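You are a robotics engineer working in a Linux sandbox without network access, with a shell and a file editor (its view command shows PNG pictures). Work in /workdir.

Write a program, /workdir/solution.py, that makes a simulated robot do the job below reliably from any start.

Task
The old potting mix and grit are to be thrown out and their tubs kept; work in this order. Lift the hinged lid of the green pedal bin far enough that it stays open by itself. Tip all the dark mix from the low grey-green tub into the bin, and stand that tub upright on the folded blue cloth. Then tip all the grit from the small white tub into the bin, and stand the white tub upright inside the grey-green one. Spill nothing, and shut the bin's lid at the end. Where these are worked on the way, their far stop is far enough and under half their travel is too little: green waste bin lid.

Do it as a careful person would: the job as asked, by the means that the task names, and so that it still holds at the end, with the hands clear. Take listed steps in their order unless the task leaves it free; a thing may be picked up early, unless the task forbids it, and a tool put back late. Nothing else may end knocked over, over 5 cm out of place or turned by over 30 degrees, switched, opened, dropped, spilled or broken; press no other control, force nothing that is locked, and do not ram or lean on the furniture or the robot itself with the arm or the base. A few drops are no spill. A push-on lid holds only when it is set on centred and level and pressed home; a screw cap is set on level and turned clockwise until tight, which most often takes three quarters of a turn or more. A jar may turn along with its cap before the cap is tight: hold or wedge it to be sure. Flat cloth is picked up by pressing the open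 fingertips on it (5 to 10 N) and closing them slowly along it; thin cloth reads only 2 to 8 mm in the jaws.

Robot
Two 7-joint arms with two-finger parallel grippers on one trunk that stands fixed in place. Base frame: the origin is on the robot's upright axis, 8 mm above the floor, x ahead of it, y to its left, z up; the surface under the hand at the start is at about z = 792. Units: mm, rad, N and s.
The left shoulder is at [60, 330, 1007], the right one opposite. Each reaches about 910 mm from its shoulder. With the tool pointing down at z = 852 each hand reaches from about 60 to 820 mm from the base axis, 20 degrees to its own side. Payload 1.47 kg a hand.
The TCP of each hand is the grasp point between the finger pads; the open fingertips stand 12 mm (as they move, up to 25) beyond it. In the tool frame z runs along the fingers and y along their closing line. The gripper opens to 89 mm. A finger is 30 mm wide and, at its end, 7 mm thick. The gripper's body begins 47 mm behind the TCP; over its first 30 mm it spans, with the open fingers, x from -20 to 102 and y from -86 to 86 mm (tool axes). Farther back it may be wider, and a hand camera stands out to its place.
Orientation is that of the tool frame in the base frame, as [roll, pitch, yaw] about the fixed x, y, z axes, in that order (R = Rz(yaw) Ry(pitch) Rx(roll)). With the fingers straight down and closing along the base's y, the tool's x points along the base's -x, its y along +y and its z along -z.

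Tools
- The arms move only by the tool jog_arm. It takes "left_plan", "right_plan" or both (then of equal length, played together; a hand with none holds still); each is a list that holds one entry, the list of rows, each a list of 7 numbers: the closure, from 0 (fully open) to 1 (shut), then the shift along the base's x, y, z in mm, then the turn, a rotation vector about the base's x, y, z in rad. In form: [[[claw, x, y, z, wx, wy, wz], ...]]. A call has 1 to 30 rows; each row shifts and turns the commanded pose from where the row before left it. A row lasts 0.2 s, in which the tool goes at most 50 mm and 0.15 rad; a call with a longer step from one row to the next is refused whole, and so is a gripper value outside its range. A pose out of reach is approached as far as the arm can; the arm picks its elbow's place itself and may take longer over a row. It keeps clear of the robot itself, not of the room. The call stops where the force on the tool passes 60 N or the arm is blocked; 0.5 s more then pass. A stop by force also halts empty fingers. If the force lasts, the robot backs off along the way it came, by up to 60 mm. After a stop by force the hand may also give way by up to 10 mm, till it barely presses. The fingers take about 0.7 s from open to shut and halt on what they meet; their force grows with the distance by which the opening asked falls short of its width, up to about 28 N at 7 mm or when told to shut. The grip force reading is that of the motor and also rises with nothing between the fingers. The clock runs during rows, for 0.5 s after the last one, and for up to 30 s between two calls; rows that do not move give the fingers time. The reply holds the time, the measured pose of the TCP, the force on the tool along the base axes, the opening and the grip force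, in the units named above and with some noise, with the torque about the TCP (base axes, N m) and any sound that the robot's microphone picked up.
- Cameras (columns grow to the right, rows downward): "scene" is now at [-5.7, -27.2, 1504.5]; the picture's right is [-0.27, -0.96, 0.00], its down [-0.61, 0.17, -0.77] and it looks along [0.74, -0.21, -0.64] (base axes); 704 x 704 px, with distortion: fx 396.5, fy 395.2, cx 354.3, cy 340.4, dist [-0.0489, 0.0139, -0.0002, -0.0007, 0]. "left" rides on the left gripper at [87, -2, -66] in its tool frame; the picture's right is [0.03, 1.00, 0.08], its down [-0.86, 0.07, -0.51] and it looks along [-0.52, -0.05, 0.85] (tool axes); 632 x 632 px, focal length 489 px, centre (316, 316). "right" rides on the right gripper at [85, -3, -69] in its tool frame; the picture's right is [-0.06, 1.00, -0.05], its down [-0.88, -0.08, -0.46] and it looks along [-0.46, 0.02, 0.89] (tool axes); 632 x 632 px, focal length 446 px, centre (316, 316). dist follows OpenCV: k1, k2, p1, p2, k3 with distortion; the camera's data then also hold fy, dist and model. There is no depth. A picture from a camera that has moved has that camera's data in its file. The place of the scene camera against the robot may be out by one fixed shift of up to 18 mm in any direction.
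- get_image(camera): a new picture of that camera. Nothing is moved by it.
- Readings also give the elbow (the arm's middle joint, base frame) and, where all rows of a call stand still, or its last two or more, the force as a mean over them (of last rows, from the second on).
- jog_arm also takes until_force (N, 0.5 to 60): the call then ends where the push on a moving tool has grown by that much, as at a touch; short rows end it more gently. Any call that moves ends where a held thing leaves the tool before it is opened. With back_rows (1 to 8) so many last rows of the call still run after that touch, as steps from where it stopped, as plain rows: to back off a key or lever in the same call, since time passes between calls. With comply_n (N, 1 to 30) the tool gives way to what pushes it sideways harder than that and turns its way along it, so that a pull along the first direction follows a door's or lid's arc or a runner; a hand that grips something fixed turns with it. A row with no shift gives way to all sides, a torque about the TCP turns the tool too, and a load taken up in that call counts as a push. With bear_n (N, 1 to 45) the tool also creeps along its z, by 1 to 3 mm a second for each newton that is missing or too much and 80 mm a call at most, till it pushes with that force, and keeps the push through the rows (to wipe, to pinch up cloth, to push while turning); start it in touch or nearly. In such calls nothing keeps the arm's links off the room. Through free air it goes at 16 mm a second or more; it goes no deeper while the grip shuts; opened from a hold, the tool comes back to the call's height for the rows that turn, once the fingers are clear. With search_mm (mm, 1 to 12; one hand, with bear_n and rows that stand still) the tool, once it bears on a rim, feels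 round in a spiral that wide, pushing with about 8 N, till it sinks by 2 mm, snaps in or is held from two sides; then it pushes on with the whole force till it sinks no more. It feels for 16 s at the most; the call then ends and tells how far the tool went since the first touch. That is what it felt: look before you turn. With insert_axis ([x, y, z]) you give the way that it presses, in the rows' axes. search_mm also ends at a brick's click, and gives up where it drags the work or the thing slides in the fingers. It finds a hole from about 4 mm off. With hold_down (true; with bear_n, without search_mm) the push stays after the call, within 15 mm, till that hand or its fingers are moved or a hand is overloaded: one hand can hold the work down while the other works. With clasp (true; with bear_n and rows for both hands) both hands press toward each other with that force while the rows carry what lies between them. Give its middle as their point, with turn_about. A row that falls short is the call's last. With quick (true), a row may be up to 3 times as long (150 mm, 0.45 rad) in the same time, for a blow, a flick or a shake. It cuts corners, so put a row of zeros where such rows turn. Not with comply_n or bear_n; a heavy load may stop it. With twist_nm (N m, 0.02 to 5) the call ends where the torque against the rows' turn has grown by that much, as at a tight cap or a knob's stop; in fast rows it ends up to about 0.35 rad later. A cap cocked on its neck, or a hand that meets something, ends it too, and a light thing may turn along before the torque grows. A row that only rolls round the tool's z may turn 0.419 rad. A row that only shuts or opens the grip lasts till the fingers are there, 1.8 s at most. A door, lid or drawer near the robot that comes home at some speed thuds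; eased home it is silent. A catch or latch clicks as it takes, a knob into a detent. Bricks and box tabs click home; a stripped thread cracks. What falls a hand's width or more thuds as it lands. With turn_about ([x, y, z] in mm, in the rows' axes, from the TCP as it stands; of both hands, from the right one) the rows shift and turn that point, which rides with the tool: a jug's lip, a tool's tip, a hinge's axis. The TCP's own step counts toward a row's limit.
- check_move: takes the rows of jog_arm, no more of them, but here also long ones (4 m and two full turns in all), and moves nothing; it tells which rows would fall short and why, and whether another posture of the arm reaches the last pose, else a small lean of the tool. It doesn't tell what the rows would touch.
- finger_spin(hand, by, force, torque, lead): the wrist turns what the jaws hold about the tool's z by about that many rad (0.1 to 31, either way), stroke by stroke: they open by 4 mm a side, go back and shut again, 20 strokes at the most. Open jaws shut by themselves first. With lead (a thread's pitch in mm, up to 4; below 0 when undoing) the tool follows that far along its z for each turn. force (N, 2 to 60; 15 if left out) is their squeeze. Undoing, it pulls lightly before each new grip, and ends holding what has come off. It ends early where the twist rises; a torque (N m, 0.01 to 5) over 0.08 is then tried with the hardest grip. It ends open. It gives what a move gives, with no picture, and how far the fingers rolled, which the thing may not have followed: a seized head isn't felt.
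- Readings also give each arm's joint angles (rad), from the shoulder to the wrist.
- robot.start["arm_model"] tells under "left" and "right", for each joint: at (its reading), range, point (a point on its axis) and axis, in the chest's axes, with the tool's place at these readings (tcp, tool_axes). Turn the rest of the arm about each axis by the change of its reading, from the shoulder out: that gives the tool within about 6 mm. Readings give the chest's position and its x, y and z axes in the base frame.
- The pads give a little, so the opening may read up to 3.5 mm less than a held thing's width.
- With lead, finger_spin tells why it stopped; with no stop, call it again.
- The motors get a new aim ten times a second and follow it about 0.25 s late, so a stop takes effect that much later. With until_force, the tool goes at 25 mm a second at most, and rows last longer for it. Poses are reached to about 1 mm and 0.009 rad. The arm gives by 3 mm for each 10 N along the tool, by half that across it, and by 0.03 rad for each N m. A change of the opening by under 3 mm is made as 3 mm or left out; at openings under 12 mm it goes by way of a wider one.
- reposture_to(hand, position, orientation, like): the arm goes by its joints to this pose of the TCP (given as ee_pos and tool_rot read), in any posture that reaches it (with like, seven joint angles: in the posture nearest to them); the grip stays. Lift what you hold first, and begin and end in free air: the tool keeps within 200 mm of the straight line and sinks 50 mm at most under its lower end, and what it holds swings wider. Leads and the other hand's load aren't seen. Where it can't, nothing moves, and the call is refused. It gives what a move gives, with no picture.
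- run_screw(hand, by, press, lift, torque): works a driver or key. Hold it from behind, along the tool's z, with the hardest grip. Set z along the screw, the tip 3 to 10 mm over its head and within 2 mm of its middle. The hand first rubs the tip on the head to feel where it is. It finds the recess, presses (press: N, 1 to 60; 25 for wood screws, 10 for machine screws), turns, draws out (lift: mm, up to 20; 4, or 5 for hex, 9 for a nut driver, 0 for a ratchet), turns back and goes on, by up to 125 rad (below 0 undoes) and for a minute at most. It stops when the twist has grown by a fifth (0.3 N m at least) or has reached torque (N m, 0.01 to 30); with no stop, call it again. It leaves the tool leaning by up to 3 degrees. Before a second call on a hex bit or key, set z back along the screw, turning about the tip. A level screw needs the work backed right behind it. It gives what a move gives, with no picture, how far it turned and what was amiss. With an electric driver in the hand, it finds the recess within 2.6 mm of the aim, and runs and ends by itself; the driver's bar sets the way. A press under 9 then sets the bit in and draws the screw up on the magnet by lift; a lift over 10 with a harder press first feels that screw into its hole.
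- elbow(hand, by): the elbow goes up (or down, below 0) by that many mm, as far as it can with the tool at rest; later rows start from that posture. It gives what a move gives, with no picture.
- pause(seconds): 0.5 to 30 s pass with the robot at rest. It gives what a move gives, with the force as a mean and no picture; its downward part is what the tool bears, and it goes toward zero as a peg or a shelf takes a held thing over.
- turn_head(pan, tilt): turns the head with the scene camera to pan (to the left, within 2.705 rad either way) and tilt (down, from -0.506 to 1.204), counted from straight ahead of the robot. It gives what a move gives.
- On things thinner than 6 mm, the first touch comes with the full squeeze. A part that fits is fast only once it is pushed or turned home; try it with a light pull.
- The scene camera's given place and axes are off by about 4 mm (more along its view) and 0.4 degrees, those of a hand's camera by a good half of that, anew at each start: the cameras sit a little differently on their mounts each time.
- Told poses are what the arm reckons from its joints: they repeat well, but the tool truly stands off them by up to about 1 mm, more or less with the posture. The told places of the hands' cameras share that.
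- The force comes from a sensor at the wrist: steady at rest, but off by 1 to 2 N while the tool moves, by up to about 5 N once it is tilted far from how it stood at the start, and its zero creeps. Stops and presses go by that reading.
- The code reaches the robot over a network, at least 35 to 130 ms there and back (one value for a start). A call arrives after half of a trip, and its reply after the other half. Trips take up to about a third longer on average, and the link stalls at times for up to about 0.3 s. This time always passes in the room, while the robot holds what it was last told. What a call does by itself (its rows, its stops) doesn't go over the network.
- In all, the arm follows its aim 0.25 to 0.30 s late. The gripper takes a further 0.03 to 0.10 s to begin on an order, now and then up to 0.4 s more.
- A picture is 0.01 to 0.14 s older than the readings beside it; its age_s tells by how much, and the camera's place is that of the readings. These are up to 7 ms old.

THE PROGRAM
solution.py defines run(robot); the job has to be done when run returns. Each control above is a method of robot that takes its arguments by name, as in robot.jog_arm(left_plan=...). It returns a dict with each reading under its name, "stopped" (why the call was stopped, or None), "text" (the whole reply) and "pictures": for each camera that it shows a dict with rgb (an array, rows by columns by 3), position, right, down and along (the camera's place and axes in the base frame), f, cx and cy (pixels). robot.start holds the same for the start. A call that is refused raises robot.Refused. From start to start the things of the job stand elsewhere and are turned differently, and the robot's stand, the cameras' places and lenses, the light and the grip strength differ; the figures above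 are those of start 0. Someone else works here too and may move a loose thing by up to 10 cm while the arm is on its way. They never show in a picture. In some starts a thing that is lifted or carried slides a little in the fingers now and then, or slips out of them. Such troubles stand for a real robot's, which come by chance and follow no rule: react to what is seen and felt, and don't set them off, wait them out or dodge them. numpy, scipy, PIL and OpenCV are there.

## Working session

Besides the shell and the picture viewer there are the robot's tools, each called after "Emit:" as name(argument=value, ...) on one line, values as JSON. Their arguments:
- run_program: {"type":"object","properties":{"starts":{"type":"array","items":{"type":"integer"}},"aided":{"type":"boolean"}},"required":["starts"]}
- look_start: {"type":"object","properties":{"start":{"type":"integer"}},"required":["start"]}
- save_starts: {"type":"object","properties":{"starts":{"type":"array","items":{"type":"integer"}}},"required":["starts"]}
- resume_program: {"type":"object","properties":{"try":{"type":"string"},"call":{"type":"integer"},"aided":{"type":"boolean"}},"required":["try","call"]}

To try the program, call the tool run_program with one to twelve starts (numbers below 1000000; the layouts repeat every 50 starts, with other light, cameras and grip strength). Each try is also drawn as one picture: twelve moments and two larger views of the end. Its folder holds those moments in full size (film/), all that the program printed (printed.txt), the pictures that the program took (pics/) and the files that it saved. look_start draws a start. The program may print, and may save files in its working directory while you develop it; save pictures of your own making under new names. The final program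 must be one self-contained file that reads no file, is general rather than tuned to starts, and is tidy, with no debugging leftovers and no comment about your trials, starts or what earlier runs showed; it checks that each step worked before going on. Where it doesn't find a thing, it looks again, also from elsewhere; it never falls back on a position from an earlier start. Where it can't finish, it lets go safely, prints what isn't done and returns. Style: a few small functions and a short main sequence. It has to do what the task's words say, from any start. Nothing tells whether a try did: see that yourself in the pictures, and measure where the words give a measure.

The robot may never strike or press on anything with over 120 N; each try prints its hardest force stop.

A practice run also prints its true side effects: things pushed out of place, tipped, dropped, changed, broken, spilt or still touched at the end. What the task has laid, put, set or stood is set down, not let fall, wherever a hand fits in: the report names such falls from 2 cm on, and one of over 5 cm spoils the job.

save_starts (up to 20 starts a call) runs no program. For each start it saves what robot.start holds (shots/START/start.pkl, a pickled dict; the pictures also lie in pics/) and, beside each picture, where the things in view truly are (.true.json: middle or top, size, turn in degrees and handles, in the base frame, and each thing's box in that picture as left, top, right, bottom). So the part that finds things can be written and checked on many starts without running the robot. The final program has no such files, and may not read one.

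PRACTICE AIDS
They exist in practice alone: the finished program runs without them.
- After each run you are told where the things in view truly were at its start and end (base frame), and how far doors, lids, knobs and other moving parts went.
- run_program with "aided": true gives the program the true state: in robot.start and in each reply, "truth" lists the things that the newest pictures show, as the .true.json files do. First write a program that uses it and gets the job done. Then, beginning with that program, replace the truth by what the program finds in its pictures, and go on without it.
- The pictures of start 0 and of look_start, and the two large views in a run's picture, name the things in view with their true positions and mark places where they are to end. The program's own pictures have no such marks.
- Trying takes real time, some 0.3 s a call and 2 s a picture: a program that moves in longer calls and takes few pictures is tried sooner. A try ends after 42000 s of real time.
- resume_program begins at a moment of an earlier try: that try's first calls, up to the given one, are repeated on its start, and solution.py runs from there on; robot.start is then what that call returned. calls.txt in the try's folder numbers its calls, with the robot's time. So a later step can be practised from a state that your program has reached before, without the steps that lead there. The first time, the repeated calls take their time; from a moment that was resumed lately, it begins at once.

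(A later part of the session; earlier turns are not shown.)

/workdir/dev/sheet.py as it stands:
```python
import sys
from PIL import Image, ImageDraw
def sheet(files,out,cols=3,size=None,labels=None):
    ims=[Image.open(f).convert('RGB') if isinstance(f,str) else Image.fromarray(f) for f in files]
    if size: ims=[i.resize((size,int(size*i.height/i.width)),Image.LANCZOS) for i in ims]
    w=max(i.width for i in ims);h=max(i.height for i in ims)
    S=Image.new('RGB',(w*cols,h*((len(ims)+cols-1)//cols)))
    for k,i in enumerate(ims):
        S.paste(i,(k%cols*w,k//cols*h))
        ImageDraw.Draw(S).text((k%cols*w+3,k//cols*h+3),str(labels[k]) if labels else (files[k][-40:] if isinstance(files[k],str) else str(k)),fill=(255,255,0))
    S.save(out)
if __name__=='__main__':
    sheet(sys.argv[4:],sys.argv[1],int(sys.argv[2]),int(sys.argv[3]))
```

View /tmp/a.png

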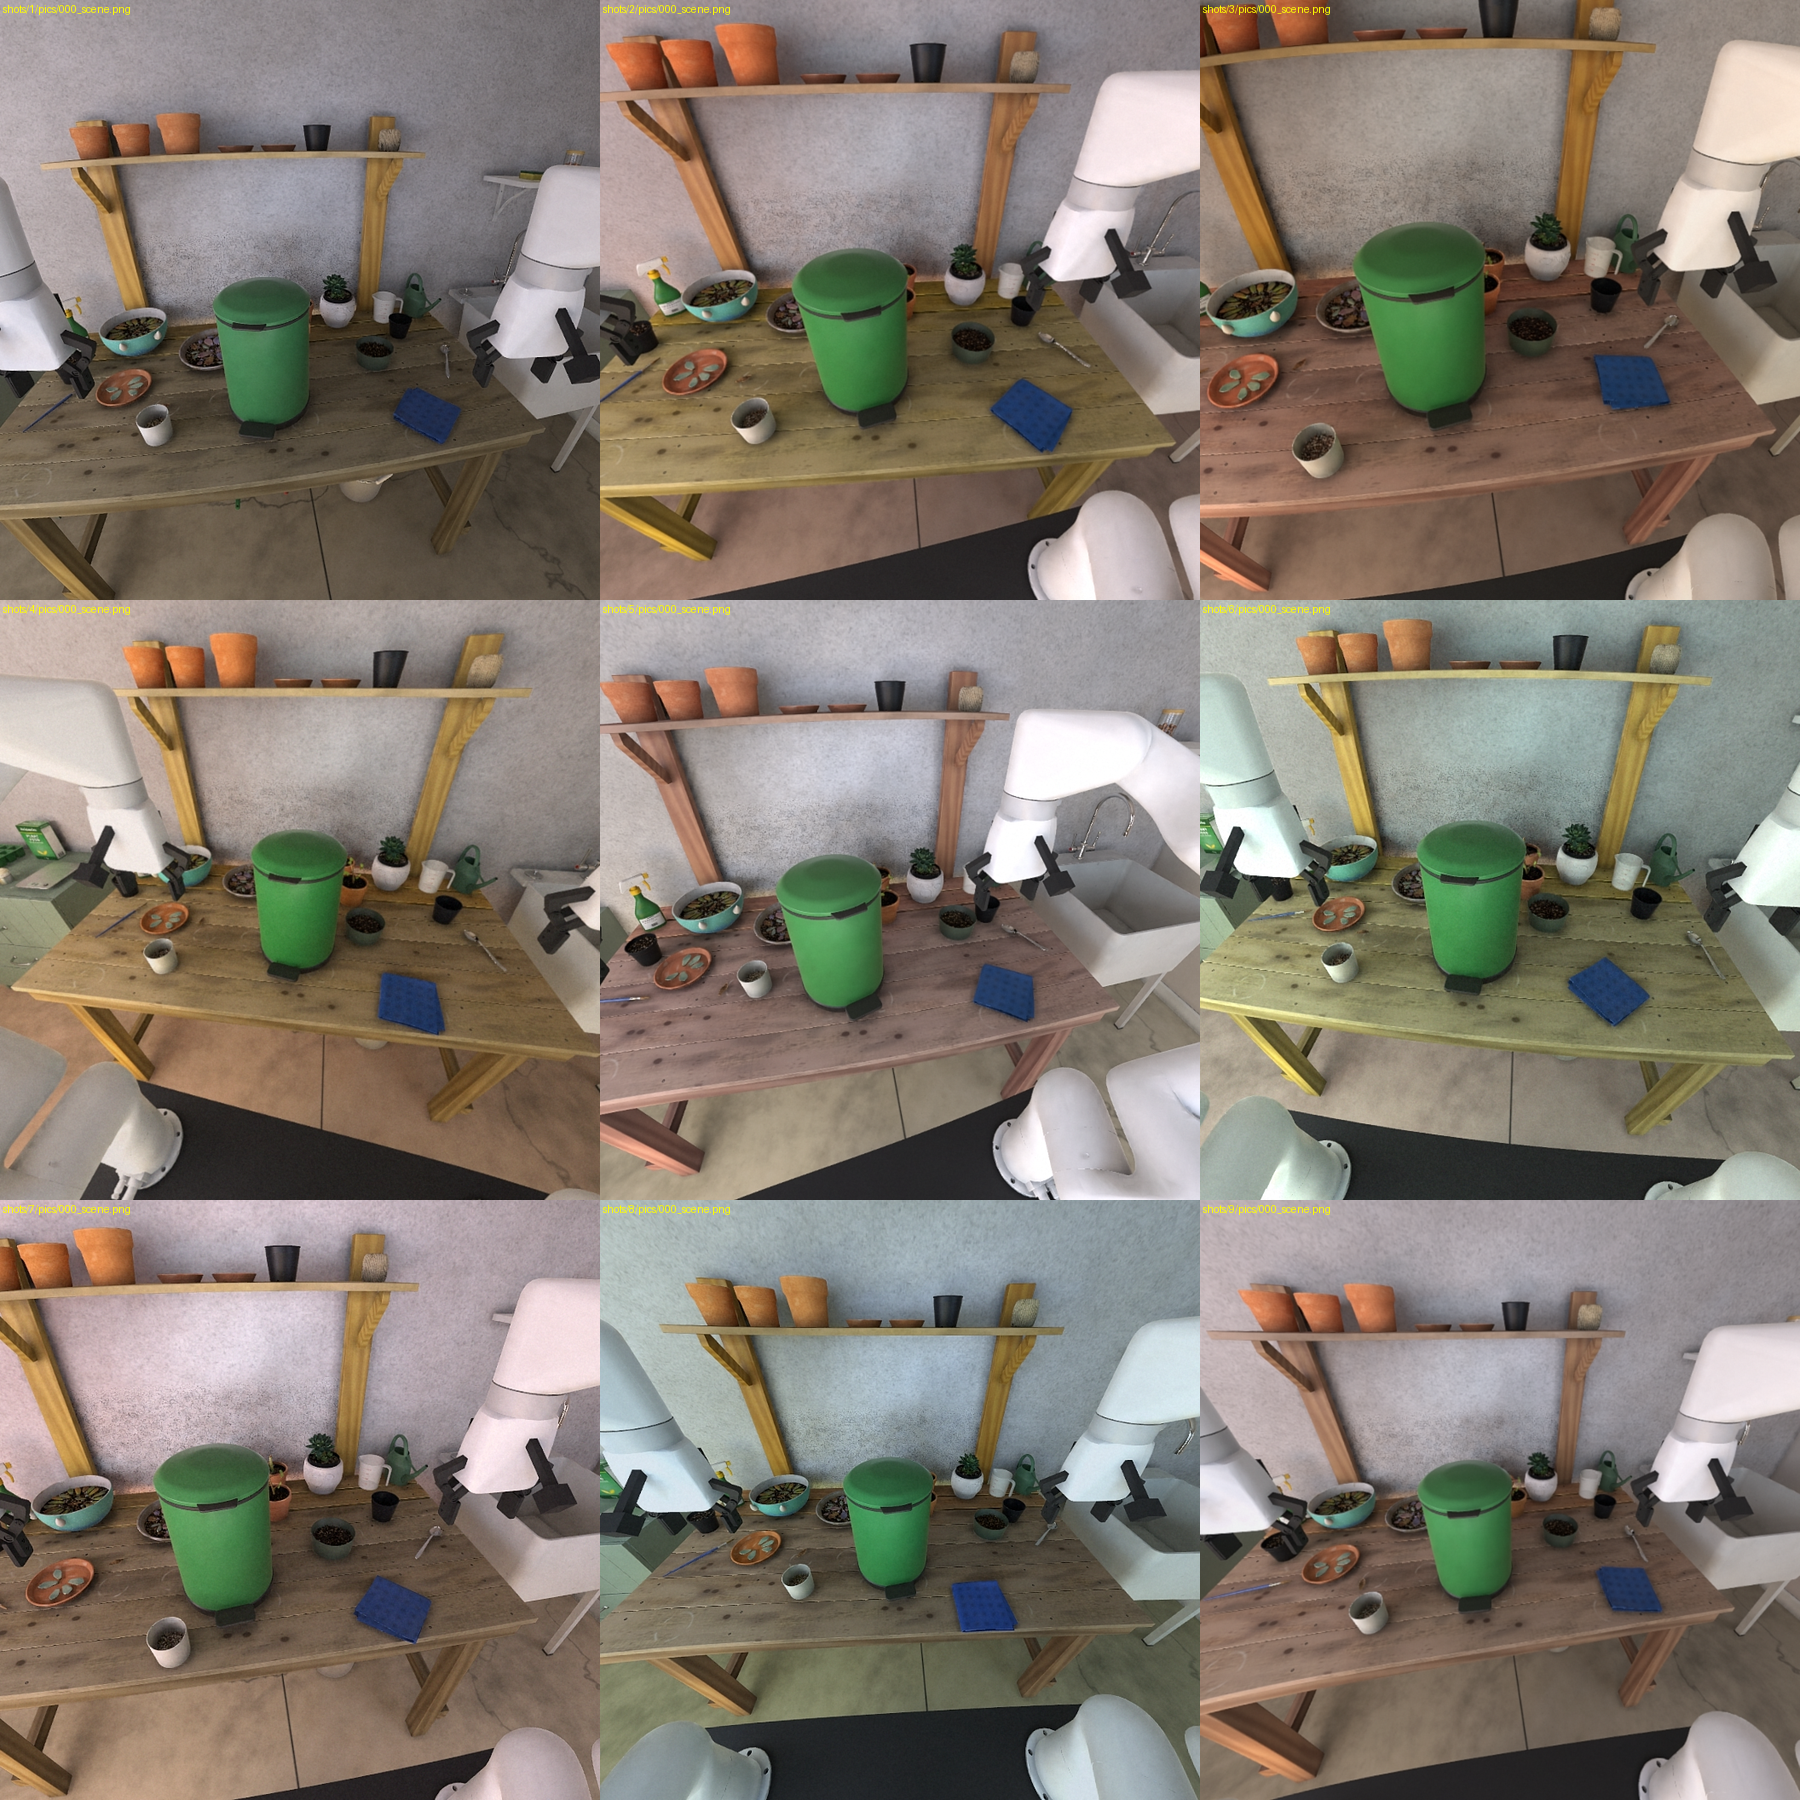

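View /tmp/b.png

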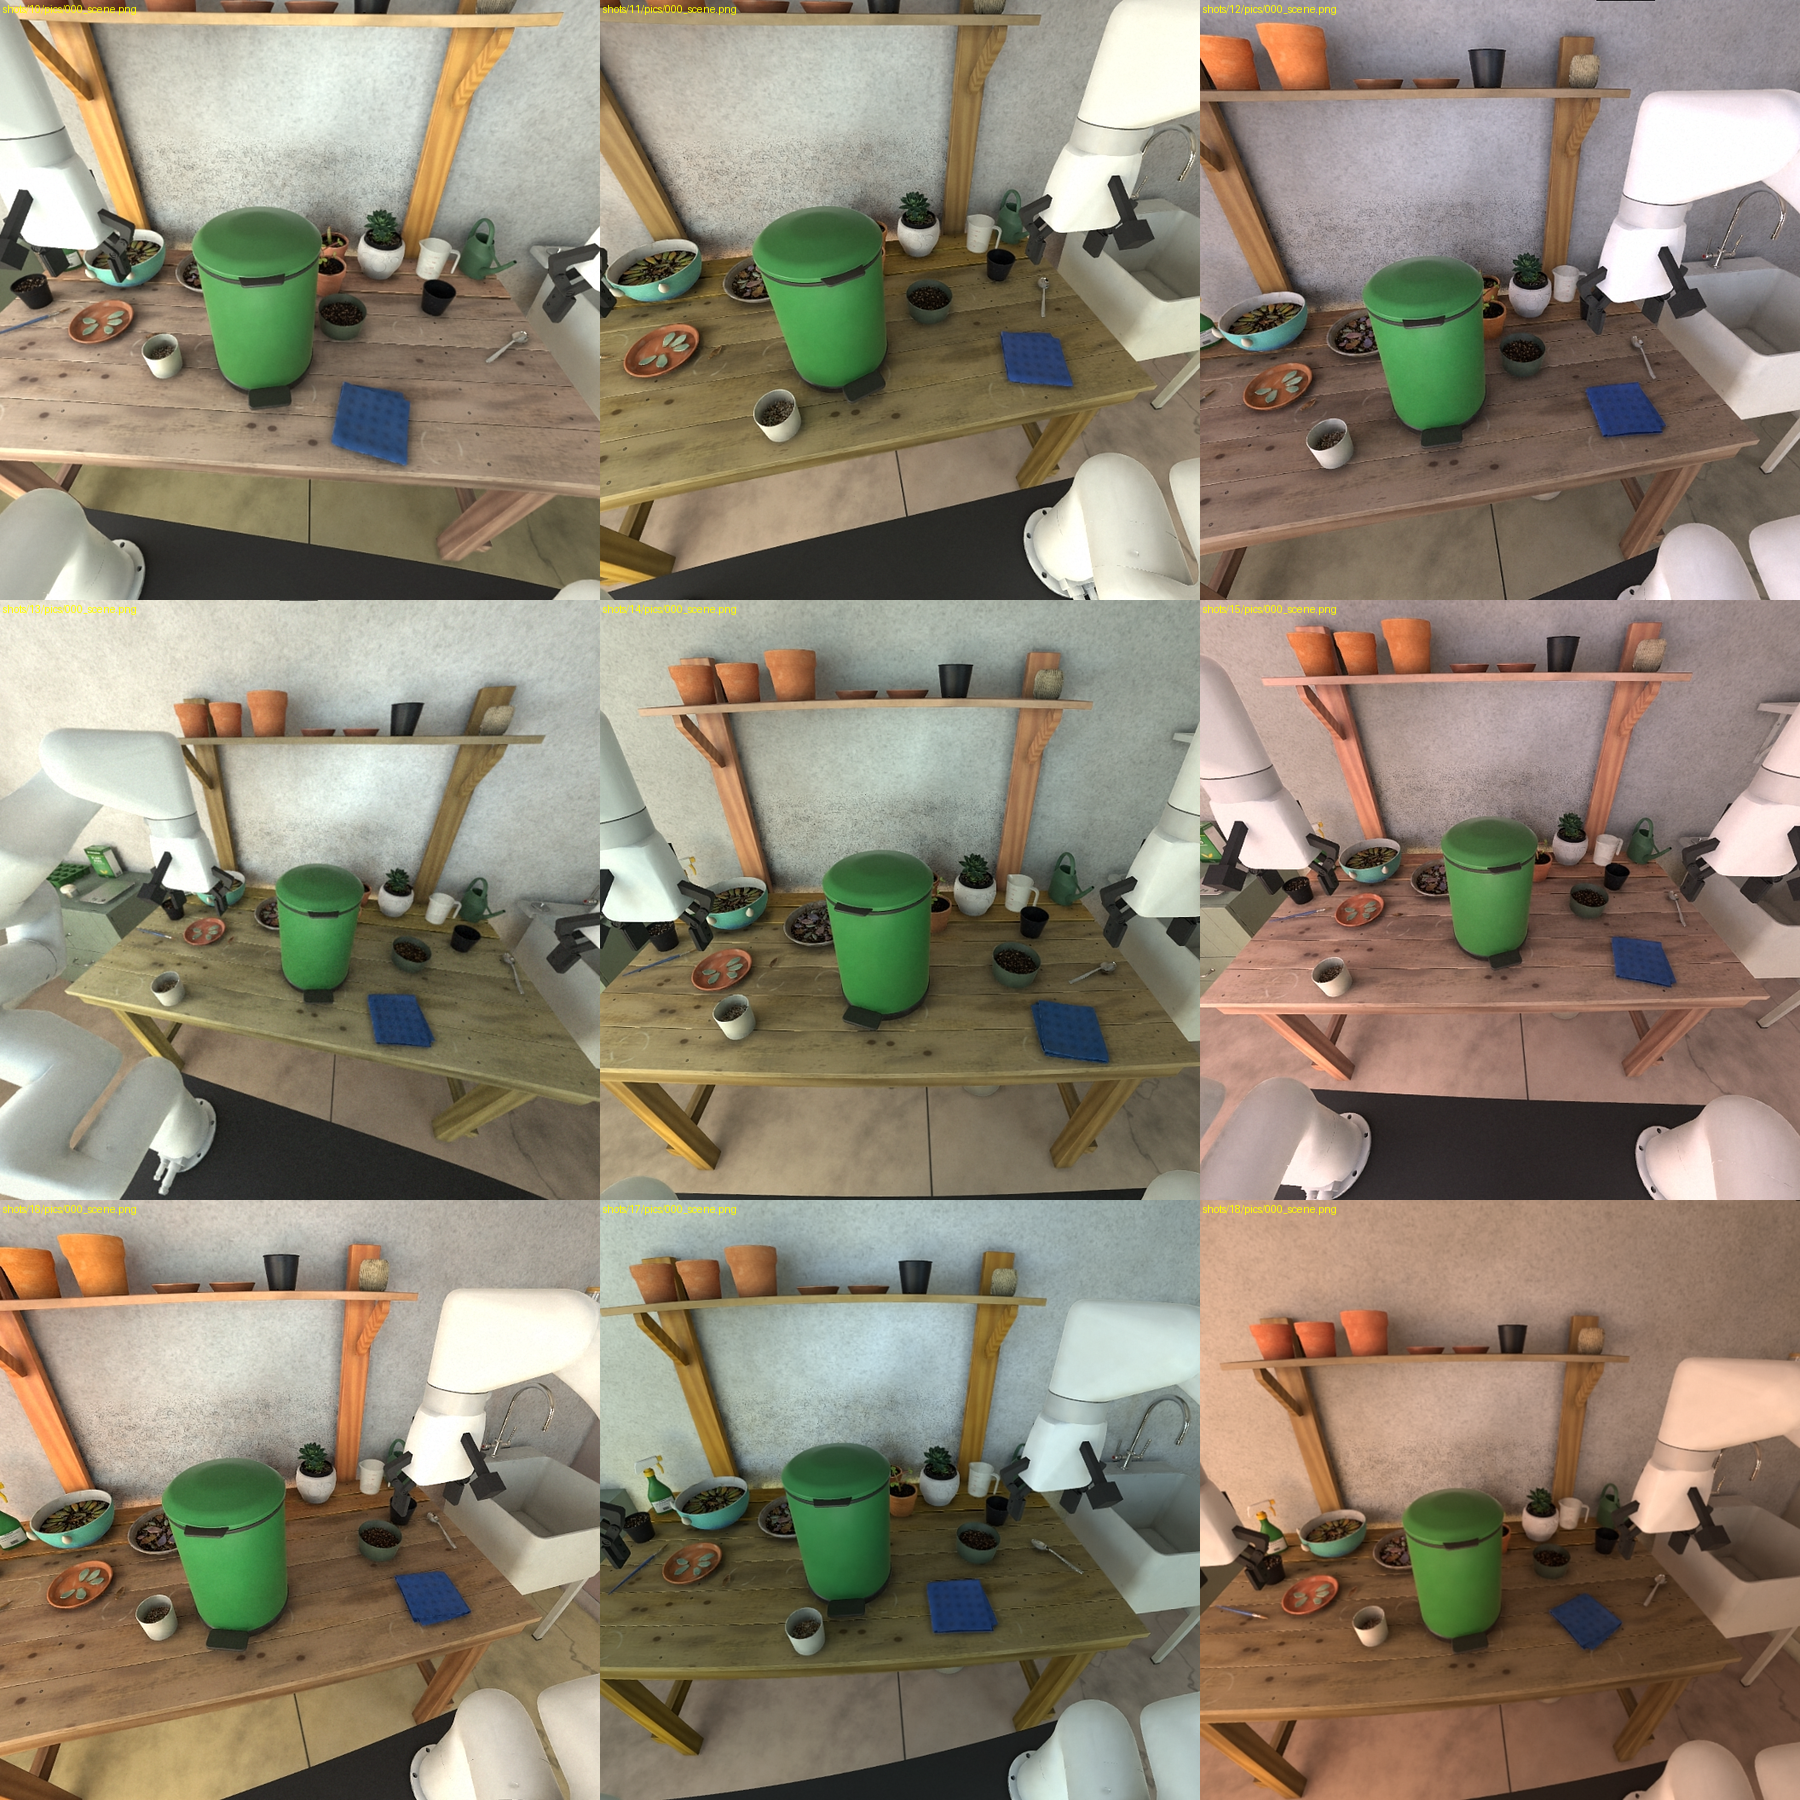

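```bash
cd /workdir && cat > dev/tab.py <<'E'
import json,pickle,glob,sys,os
import numpy as np
for s in sorted(int(x) for x in os.listdir('shots')):
    T={t['name']:t for t in json.load(open(f'shots/{s}/pics/000_scene.true.json'))['things']}
    d=pickle.load(open(f'shots/{s}/start.pkl','rb'))
    f=lambda v:'['+' '.join('%g'%x for x in v)+']'
    l=T['green waste bin lid'];b=T['green waste bin'];m=T['tub of potting mix'];g=T['tub of grit'];c=T['folded cleaning cloth']
    print(s,'bin',f(b['centre']),f(b['size']),b['yaw'],f(b['foot_top_z']),'h',f(l['handles'][0]),'piv',f(l['pivot']),l['now'],l['shut_open'][1],'| mix',f(m['centre']),f(m['size']),'| grit',f(g['centre']),f(g['size']),'| cloth',f(c['centre']),c['top_z'])
    if len(sys.argv)>1: print('    ',f(d['left_ee_pos']),f(d['right_ee_pos']),f(d['left_joint angles']),f(d['right_joint angles']),d['head pan, tilt'],[(round(p['f']),p['rgb'].shape[0],p.get('model')) for p in d['pictures'].values()],d['pictures']['scene'].get('dist'),d['pictures']['scene']['position'])
E
python3 dev/tab.py 1; python3 -c "
import cv2,scipy,numpy;print(cv2.__version__,scipy.__version__,numpy.__version__)
import matplotlib"
```

```text
0 bin [563 -27 964] [250 250 345] -85.0 [792 1137] h [426 -40 1143] piv [687 -16 1141] -0.0 94.0 | mix [581 -433 823] [136 133 62] | grit [452 229 829] [84 82 75] | cloth [309 -513 801] 811.0
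     [326 330.1 1229.4] [326.6 -330.6 1230] [1.562 -0.918 -0.565 1.691 -0.557 2.203 -2.306] [1.136 -0.735 -0.52 1.724 -0.382 2.046 -2.59] [-0.276, 0.693] [(396, 704, 'radial'), (446, 632, None), (489, 632, None)] [-0.0489  0.0139 -0.0002 -0.0007  0.    ] [  -5.7  -27.2 1504.5]
1 bin [717 69 977] [250 250 345] -99.0 [805 1150] h [582 90 1156] piv [841 50 1154] -0.0 94.0 | mix [898 -299 836] [136 133 62] | grit [590 375 842] [84 82 75] | cloth [634 -398 814] 824.0
     [326.9 330 1229.7] [327 -330.2 1229.5] [1.562 -0.915 -0.569 1.688 -0.559 2.203 -2.304] [1.136 -0.731 -0.52 1.724 -0.382 2.046 -2.59] [-0.037, 0.471] [(359, 704, 'radial'), (432, 632, None), (404, 632, None)] [-0.0859  0.0082  0.0009 -0.0004  0.    ] [   6.6   -4.  1527.7]
2 bin [568 0 973] [250 250 345] -83.0 [801 1146] h [432 -16 1152] piv [693 16 1150] -0.0 94.0 | mix [619 -343 832] [136 133 62] | grit [461 279 838] [84 82 75] | cloth [368 -422 810] 820.0
     [327.2 330.2 1229.6] [326.8 -330.1 1229.4] [1.564 -0.915 -0.569 1.688 -0.559 2.203 -2.304] [1.136 -0.73 -0.52 1.724 -0.382 2.046 -2.59] [-0.195, 0.654] [(340, 704, 'radial'), (394, 632, None), (422, 632, None)] [-0.0229 -0.0022 -0.0002 -0.      0.    ] [  -2.   -19.8 1508.4]
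3 bin [600 18 966] [250 250 345] -81.0 [794 1139] h [465 -4 1145] piv [724 38 1143] -0.0 94.0 | mix [687 -245 825] [136 133 62] | grit [406 260 831] [84 82 75] | cloth [502 -456 803] 814.0
     [327 330.6 1229.6] [327.1 -329.9 1229.5] [1.562 -0.915 -0.571 1.688 -0.557 2.204 -2.306] [1.136 -0.73 -0.52 1.724 -0.382 2.046 -2.59] [-0.169, 0.651] [(419, 704, 'radial'), (399, 632, None), (450, 632, None)] [-0.0826 -0.0014 -0.0001  0.0004  0.    ] [-1.4000e+00 -1.7100e+01  1.5086e+03]
4 bin [634 129 979] [250 250 345] -95.0 [806 1151] h [498 140 1157] piv [759 119 1155] -0.0 94.0 | mix [740 -88 837] [136 133 62] | grit [461 525 844] [84 82 75] | cloth [485 -224 816] 826.0
     [327.2 330.1 1229.5] [326.9 -330.1 1229.7] [1.564 -0.915 -0.571 1.688 -0.559 2.204 -2.306] [1.136 -0.731 -0.52 1.724 -0.382 2.046 -2.59] [0.215, 0.674] [(322, 704, 'radial'), (447, 632, None), (409, 632, None)] [-0.0337  0.0167  0.0005  0.0012  0.    ] [  -3.3   21.5 1506.4]
5 bin [596 -49 964] [250 250 345] -77.0 [792 1137] h [462 -79 1143] piv [718 -21 1141] -0.0 94.0 | mix [697 -482 823] [136 133 62] | grit [627 209 829] [84 82 75] | cloth [399 -498 801] 811.0
     [326.7 330.3 1229.4] [327.1 -329.9 1229.6] [1.564 -0.918 -0.567 1.691 -0.56 2.203 -2.306] [1.136 -0.73 -0.52 1.724 -0.382 2.046 -2.59] [-0.298, 0.59] [(335, 704, 'radial'), (460, 632, None), (470, 632, None)] [-0.0954  0.0224 -0.0001  0.0006  0.    ] [  -1.9  -30.8 1515. ]
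6 bin [612 93 979] [250 250 345] -94.0 [807 1152] h [475 102 1158] piv [737 85 1156] -0.0 94.0 | mix [768 -130 838] [136 133 62] | grit [493 451 844] [84 82 75] | cloth [502 -275 816] 826.0
     [327.7 330 1230.1] [326.9 -330 1229.6] [1.562 -0.915 -0.571 1.686 -0.559 2.201 -2.304] [1.136 -0.731 -0.52 1.724 -0.382 2.046 -2.59] [0.094, 0.634] [(353, 704, 'radial'), (456, 632, None), (402, 632, None)] [-0.085   0.0153 -0.0013  0.002   0.    ] [4.0000e-01 9.8000e+00 1.5105e+03]
7 bin [637 69 967] [250 250 345] -83.0 [795 1140] h [501 53 1146] piv [761 84 1144] -0.0 94.0 | mix [734 -252 826] [136 133 62] | grit [438 198 833] [84 82 75] | cloth [476 -349 804] 815.0
     [327.1 329.9 1229.7] [327.5 -329.8 1229.7] [1.564 -0.915 -0.569 1.688 -0.557 2.203 -2.304] [1.138 -0.73 -0.52 1.724 -0.382 2.046 -2.588] [-0.145, 0.618] [(382, 704, 'radial'), (429, 632, None), (440, 632, None)] [-0.0335 -0.0048  0.0006  0.0001  0.    ] [ 4.0000e-01 -1.5000e+01  1.5121e+03]
8 bin [576 18 976] [250 250 345] -80.0 [804 1149] h [441 -5 1155] piv [699 38 1153] -0.0 94.0 | mix [727 -388 835] [136 133 62] | grit [475 316 841] [84 82 75] | cloth [392 -260 813] 823.0
     [326.9 330.1 1229.8] [326.8 -329.2 1229.5] [1.562 -0.915 -0.569 1.688 -0.559 2.203 -2.306] [1.138 -0.73 -0.52 1.726 -0.382 2.046 -2.59] [-0.045, 0.63] [(280, 704, 'radial'), (414, 632, None), (461, 632, None)] [-0.0194  0.019  -0.001  -0.0005  0.    ] [ 9.0000e-01 -4.6000e+00  1.5109e+03]
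9 bin [608 44 966] [250 250 345] -90.0 [794 1139] h [471 43 1145] piv [733 44 1143] -0.0 94.0 | mix [747 -282 825] [136 133 62] | grit [462 334 831] [84 82 75] | cloth [485 -437 803] 813.0
     [327 329.9 1229.4] [327.1 -330.4 1229.7] [1.562 -0.915 -0.569 1.688 -0.559 2.203 -2.304] [1.136 -0.73 -0.522 1.724 -0.382 2.046 -2.59] [-0.108, 0.565] [(306, 704, 'radial'), (413, 632, None), (415, 632, None)] [-0.0311  0.022   0.0008 -0.      0.    ] [   3.   -11.4 1517.5]
10 bin [539 138 982] [250 250 345] -75.0 [810 1155] h [406 103 1161] piv [659 171 1159] -0.0 94.0 | mix [679 -56 841] [136 133 62] | grit [472 382 847] [84 82 75] | cloth [392 -132 819] 829.0
     [327 329.8 1229.4] [327.4 -330.2 1229.2] [1.564 -0.913 -0.571 1.688 -0.557 2.204 -2.306] [1.138 -0.733 -0.522 1.726 -0.382 2.044 -2.59] [0.133, 0.703] [(385, 704, 'radial'), (416, 632, None), (398, 632, None)] [-0.0488  0.0325  0.0024 -0.0022  0.    ] [  -3.4   13.1 1503.4]
11 bin [547 40 969] [250 250 345] -70.0 [796 1141] h [418 -6 1147] piv [665 83 1145] -0.0 94.0 | mix [660 -226 827] [136 133 62] | grit [369 176 834] [84 82 75] | cloth [432 -457 806] 816.0
     [327.2 329.9 1230] [326.8 -330.3 1230.1] [1.564 -0.915 -0.569 1.688 -0.559 2.203 -2.304] [1.134 -0.73 -0.52 1.723 -0.38 2.046 -2.592] [-0.194, 0.693] [(380, 704, 'radial'), (478, 632, None), (414, 632, None)] [-0.0418  0.0271  0.0012  0.0001  0.    ] [  -3.8  -19.2 1504.4]
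12 bin [627 -64 979] [250 250 345] -97.0 [807 1152] h [491 -47 1158] piv [751 -79 1156] -0.0 94.0 | mix [695 -323 838] [136 133 62] | grit [530 197 845] [84 82 75] | cloth [446 -518 816] 827.0
     [326.5 330.4 1230.3] [326.9 -330 1229.5] [1.564 -0.916 -0.569 1.686 -0.555 2.204 -2.302] [1.138 -0.73 -0.52 1.724 -0.382 2.047 -2.59] [-0.286, 0.614] [(392, 704, 'radial'), (416, 632, None), (470, 632, None)] [-0.0505  0.0245  0.0005 -0.0011  0.    ] [  -2.6  -29.3 1512.4]
13 bin [576 127 974] [250 250 345] -75.0 [801 1146] h [443 92 1152] piv [697 160 1150] -0.0 94.0 | mix [694 -213 832] [136 133 62] | grit [337 566 839] [84 82 75] | cloth [439 -160 811] 821.0
     [327.3 330.8 1229.7] [326.8 -329.8 1229.3] [1.562 -0.915 -0.569 1.688 -0.559 2.203 -2.306] [1.136 -0.73 -0.52 1.724 -0.382 2.046 -2.59] [0.258, 0.642] [(276, 704, 'radial'), (466, 632, None), (486, 632, None)] [-0.0233  0.0108 -0.     -0.      0.    ] [  -3.    26.1 1509.6]
14 bin [637 68 965] [250 250 345] -109.0 [792 1137] h [507 112 1143] piv [755 28 1141] -0.0 94.0 | mix [677 -310 823] [136 133 62] | grit [493 436 830] [84 82 75] | cloth [472 -396 802] 812.0
     [327.4 329.8 1229.5] [326.9 -329.6 1229.4] [1.564 -0.913 -0.569 1.688 -0.56 2.203 -2.304] [1.138 -0.731 -0.52 1.726 -0.382 2.046 -2.59] [-0.01, 0.579] [(384, 704, 'radial'), (401, 632, None), (397, 632, None)] [-0.0824  0.0211 -0.0009  0.0021  0.    ] [ 3.1000e+00 -1.1000e+00  1.5161e+03]
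15 bin [623 41 963] [250 250 345] -71.0 [791 1136] h [493 -3 1142] piv [741 81 1140] -0.0 94.0 | mix [754 -311 822] [136 133 62] | grit [404 475 828] [84 82 75] | cloth [514 -427 800] 811.0
     [326.9 329.9 1229.9] [326.8 -330 1229.3] [1.564 -0.915 -0.569 1.688 -0.557 2.203 -2.306] [1.136 -0.73 -0.52 1.726 -0.382 2.046 -2.59] [0.035, 0.689] [(318, 704, 'radial'), (464, 632, None), (419, 632, None)] [-0.0465  0.0159  0.0002  0.0016  0.    ] [  -1.9    3.5 1504.8]
16 bin [565 -33 974] [250 250 345] -111.0 [802 1147] h [437 16 1153] piv [682 -78 1151] -0.0 94.0 | mix [633 -478 833] [136 133 62] | grit [531 179 839] [84 82 75] | cloth [412 -527 811] 822.0
     [327.1 330 1229.4] [326.6 -329.4 1229.8] [1.564 -0.915 -0.569 1.689 -0.559 2.203 -2.304] [1.138 -0.731 -0.518 1.724 -0.382 2.047 -2.59] [-0.29, 0.618] [(367, 704, 'radial'), (432, 632, None), (451, 632, None)] [-0.0875  0.0238  0.0002 -0.0015  0.    ] [  -2.8  -29.6 1512.2]
17 bin [626 -13 981] [250 250 345] -96.0 [809 1154] h [490 1 1160] piv [750 -25 1158] -0.0 94.0 | mix [649 -421 840] [136 133 62] | grit [426 100 846] [84 82 75] | cloth [454 -296 818] 828.0
     [327.3 330 1229.4] [326.8 -330.4 1229.1] [1.564 -0.915 -0.569 1.688 -0.559 2.203 -2.304] [1.134 -0.731 -0.518 1.726 -0.384 2.046 -2.59] [-0.192, 0.604] [(358, 704, 'radial'), (449, 632, None), (449, 632, None)] [-0.0747  0.0055 -0.0006  0.0006  0.    ] [ 2.0000e-01 -1.9800e+01  1.5135e+03]
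18 bin [608 -1 973] [250 250 345] -83.0 [801 1146] h [472 -17 1152] piv [732 14 1150] -0.0 94.0 | mix [763 -332 832] [136 133 62] | grit [543 254 838] [84 82 75] | cloth [516 -372 810] 820.0
     [327.2 330.2 1229.5] [326.7 -329.8 1229.6] [1.564 -0.915 -0.569 1.688 -0.559 2.203 -2.304] [1.136 -0.73 -0.52 1.726 -0.382 2.047 -2.59] [-0.131, 0.522] [(334, 704, 'radial'), (425, 632, None), (450, 632, None)] [-0.0668  0.0076 -0.002   0.0003  0.    ] [   4.2  -14.  1522.2]
19 bin [635 38 980] [250 250 345] -106.0 [807 1152] h [503 76 1158] piv [755 3 1156] -0.0 94.0 | mix [735 -347 839] [136 133 62] | grit [502 343 845] [84 82 75] | cloth [480 -238 817] 827.0
     [326.7 330.1 1229.9] [326.9 -330.1 1229.4] [1.562 -0.915 -0.569 1.688 -0.559 2.204 -2.304] [1.136 -0.73 -0.52 1.724 -0.382 2.046 -2.592] [0.028, 0.632] [(400, 704, 'radial'), (491, 632, None), (410, 632, None)] [-0.0742  0.0186  0.0008  0.0002  0.    ] [9.0000e-01 2.9000e+00 1.5107e+03]
4.12.0 1.16.1 2.3.5Traceback (most recent call last):
  File "<string>", line 3, in <module>
    import matplotlib
ModuleNotFoundError: No module named 'matplotlib'
```

Emit:
save_starts(starts=[20,21,22,23,24,25,26,27,28,29,30,31,32,33,34,35,36,37])

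```text
shots/20: start.pkl, pics/000_scene.true.json, pics/000_right.true.json, pics/000_left.true.json
shots/21: start.pkl, pics/000_scene.true.json, pics/000_right.true.json, pics/000_left.true.json
shots/22: start.pkl, pics/000_scene.true.json, pics/000_right.true.json, pics/000_left.true.json
shots/23: start.pkl, pics/000_scene.true.json, pics/000_right.true.json, pics/000_left.true.json
shots/24: start.pkl, pics/000_scene.true.json, pics/000_right.true.json, pics/000_left.true.json
shots/25: start.pkl, pics/000_scene.true.json, pics/000_right.true.json, pics/000_left.true.json
shots/26: start.pkl, pics/000_scene.true.json, pics/000_right.true.json, pics/000_left.true.json
shots/27: start.pkl, pics/000_scene.true.json, pics/000_right.true.json, pics/000_left.true.json
shots/28: start.pkl, pics/000_scene.true.json, pics/000_right.true.json, pics/000_left.true.json
shots/29: start.pkl, pics/000_scene.true.json, pics/000_right.true.json, pics/000_left.true.json
shots/30: start.pkl, pics/000_scene.true.json, pics/000_right.true.json, pics/000_left.true.json
shots/31: start.pkl, pics/000_scene.true.json, pics/000_right.true.json, pics/000_left.true.json
shots/32: start.pkl, pics/000_scene.true.json, pics/000_right.true.json, pics/000_left.true.json
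shots/33: start.pkl, pics/000_scene.true.json, pics/000_right.true.json, pics/000_left.true.json
shots/34: start.pkl, pics/000_scene.true.json, pics/000_right.true.json, pics/000_left.true.json
shots/35: start.pkl, pics/000_scene.true.json, pics/000_right.true.json, pics/000_left.true.json
shots/36: start.pkl, pics/000_scene.true.json, pics/000_right.true.json, pics/000_left.true.json
shots/37: start.pkl, pics/000_scene.true.json, pics/000_right.true.json, pics/000_left.true.json
```

```bash
cd /workdir && python3 dev/tab.py | tail -18 | sed 's/\[250 250 345\]//;s/\[136 133 62\]//;s/\[84 82 75\]//;s/h \[.*94.0 | mix/mix/'; python3 dev/sheet.py /tmp/a.png 4 450 shots/{1,10,13,11,17,4}/pics/000_{right,left}.png
```

```text
20 bin [573 -61 965]  -65.0 [793 1138] mix [696 -264 824]  | grit [382 350 830]  | cloth [532 -494 802] 813.0
21 bin [591 117 966]  -99.0 [793 1138] mix [805 -296 825]  | grit [408 489 831]  | cloth [508 -271 803] 813.0
22 bin [647 66 966]  -77.0 [793 1138] mix [693 -203 825]  | grit [489 433 831]  | cloth [468 -316 803] 813.0
23 bin [569 46 971]  -73.0 [798 1143] mix [700 -299 830]  | grit [503 566 836]  | cloth [394 -276 808] 818.0
24 bin [677 76 981]  -69.0 [808 1153] mix [808 -171 839]  | grit [545 433 846]  | cloth [602 -406 818] 828.0
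25 bin [576 -9 981]  -95.0 [809 1154] mix [724 -327 840]  | grit [376 130 846]  | cloth [499 -323 818] 828.0
26 bin [624 110 966]  -94.0 [794 1139] mix [822 -254 825]  | grit [399 434 832]  | cloth [526 -188 803] 814.0
27 bin [627 49 976]  -86.0 [804 1149] mix [806 -277 835]  | grit [436 382 841]  | cloth [504 -428 813] 823.0
28 bin [619 7 963]  -108.0 [790 1135] mix [707 -368 821]  | grit [510 251 828]  | cloth [451 -437 800] 810.0
29 bin [617 24 973]  -108.0 [801 1146] mix [706 -263 832]  | grit [505 411 838]  | cloth [575 -478 810] 820.0
30 bin [649 35 978]  -67.0 [806 1151] mix [766 -220 837]  | grit [624 314 843]  | cloth [545 -389 815] 826.0
31 bin [611 133 979]  -64.0 [807 1152] mix [708 -179 838]  | grit [508 493 844]  | cloth [475 -195 816] 826.0
32 bin [583 2 969]  -106.0 [797 1142] mix [637 -273 828]  | grit [414 331 834]  | cloth [393 -419 806] 816.0
33 bin [568 47 974]  -78.0 [801 1146] mix [691 -271 833]  | grit [477 270 839]  | cloth [350 -399 811] 821.0
34 bin [605 97 977]  -99.0 [804 1149] mix [713 -246 835]  | grit [420 421 842]  | cloth [446 -367 814] 824.0
35 bin [605 -50 980]  -83.0 [808 1153] mix [703 -390 839]  | grit [579 237 845]  | cloth [498 -390 817] 827.0
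36 bin [575 77 963]  -108.0 [790 1135] mix [652 -234 821]  | grit [504 508 828]  | cloth [414 -313 800] 810.0
37 bin [562 68 978]  -71.0 [806 1151] mix [676 -277 837]  | grit [351 266 843]  | cloth [414 -327 815] 825.0
```

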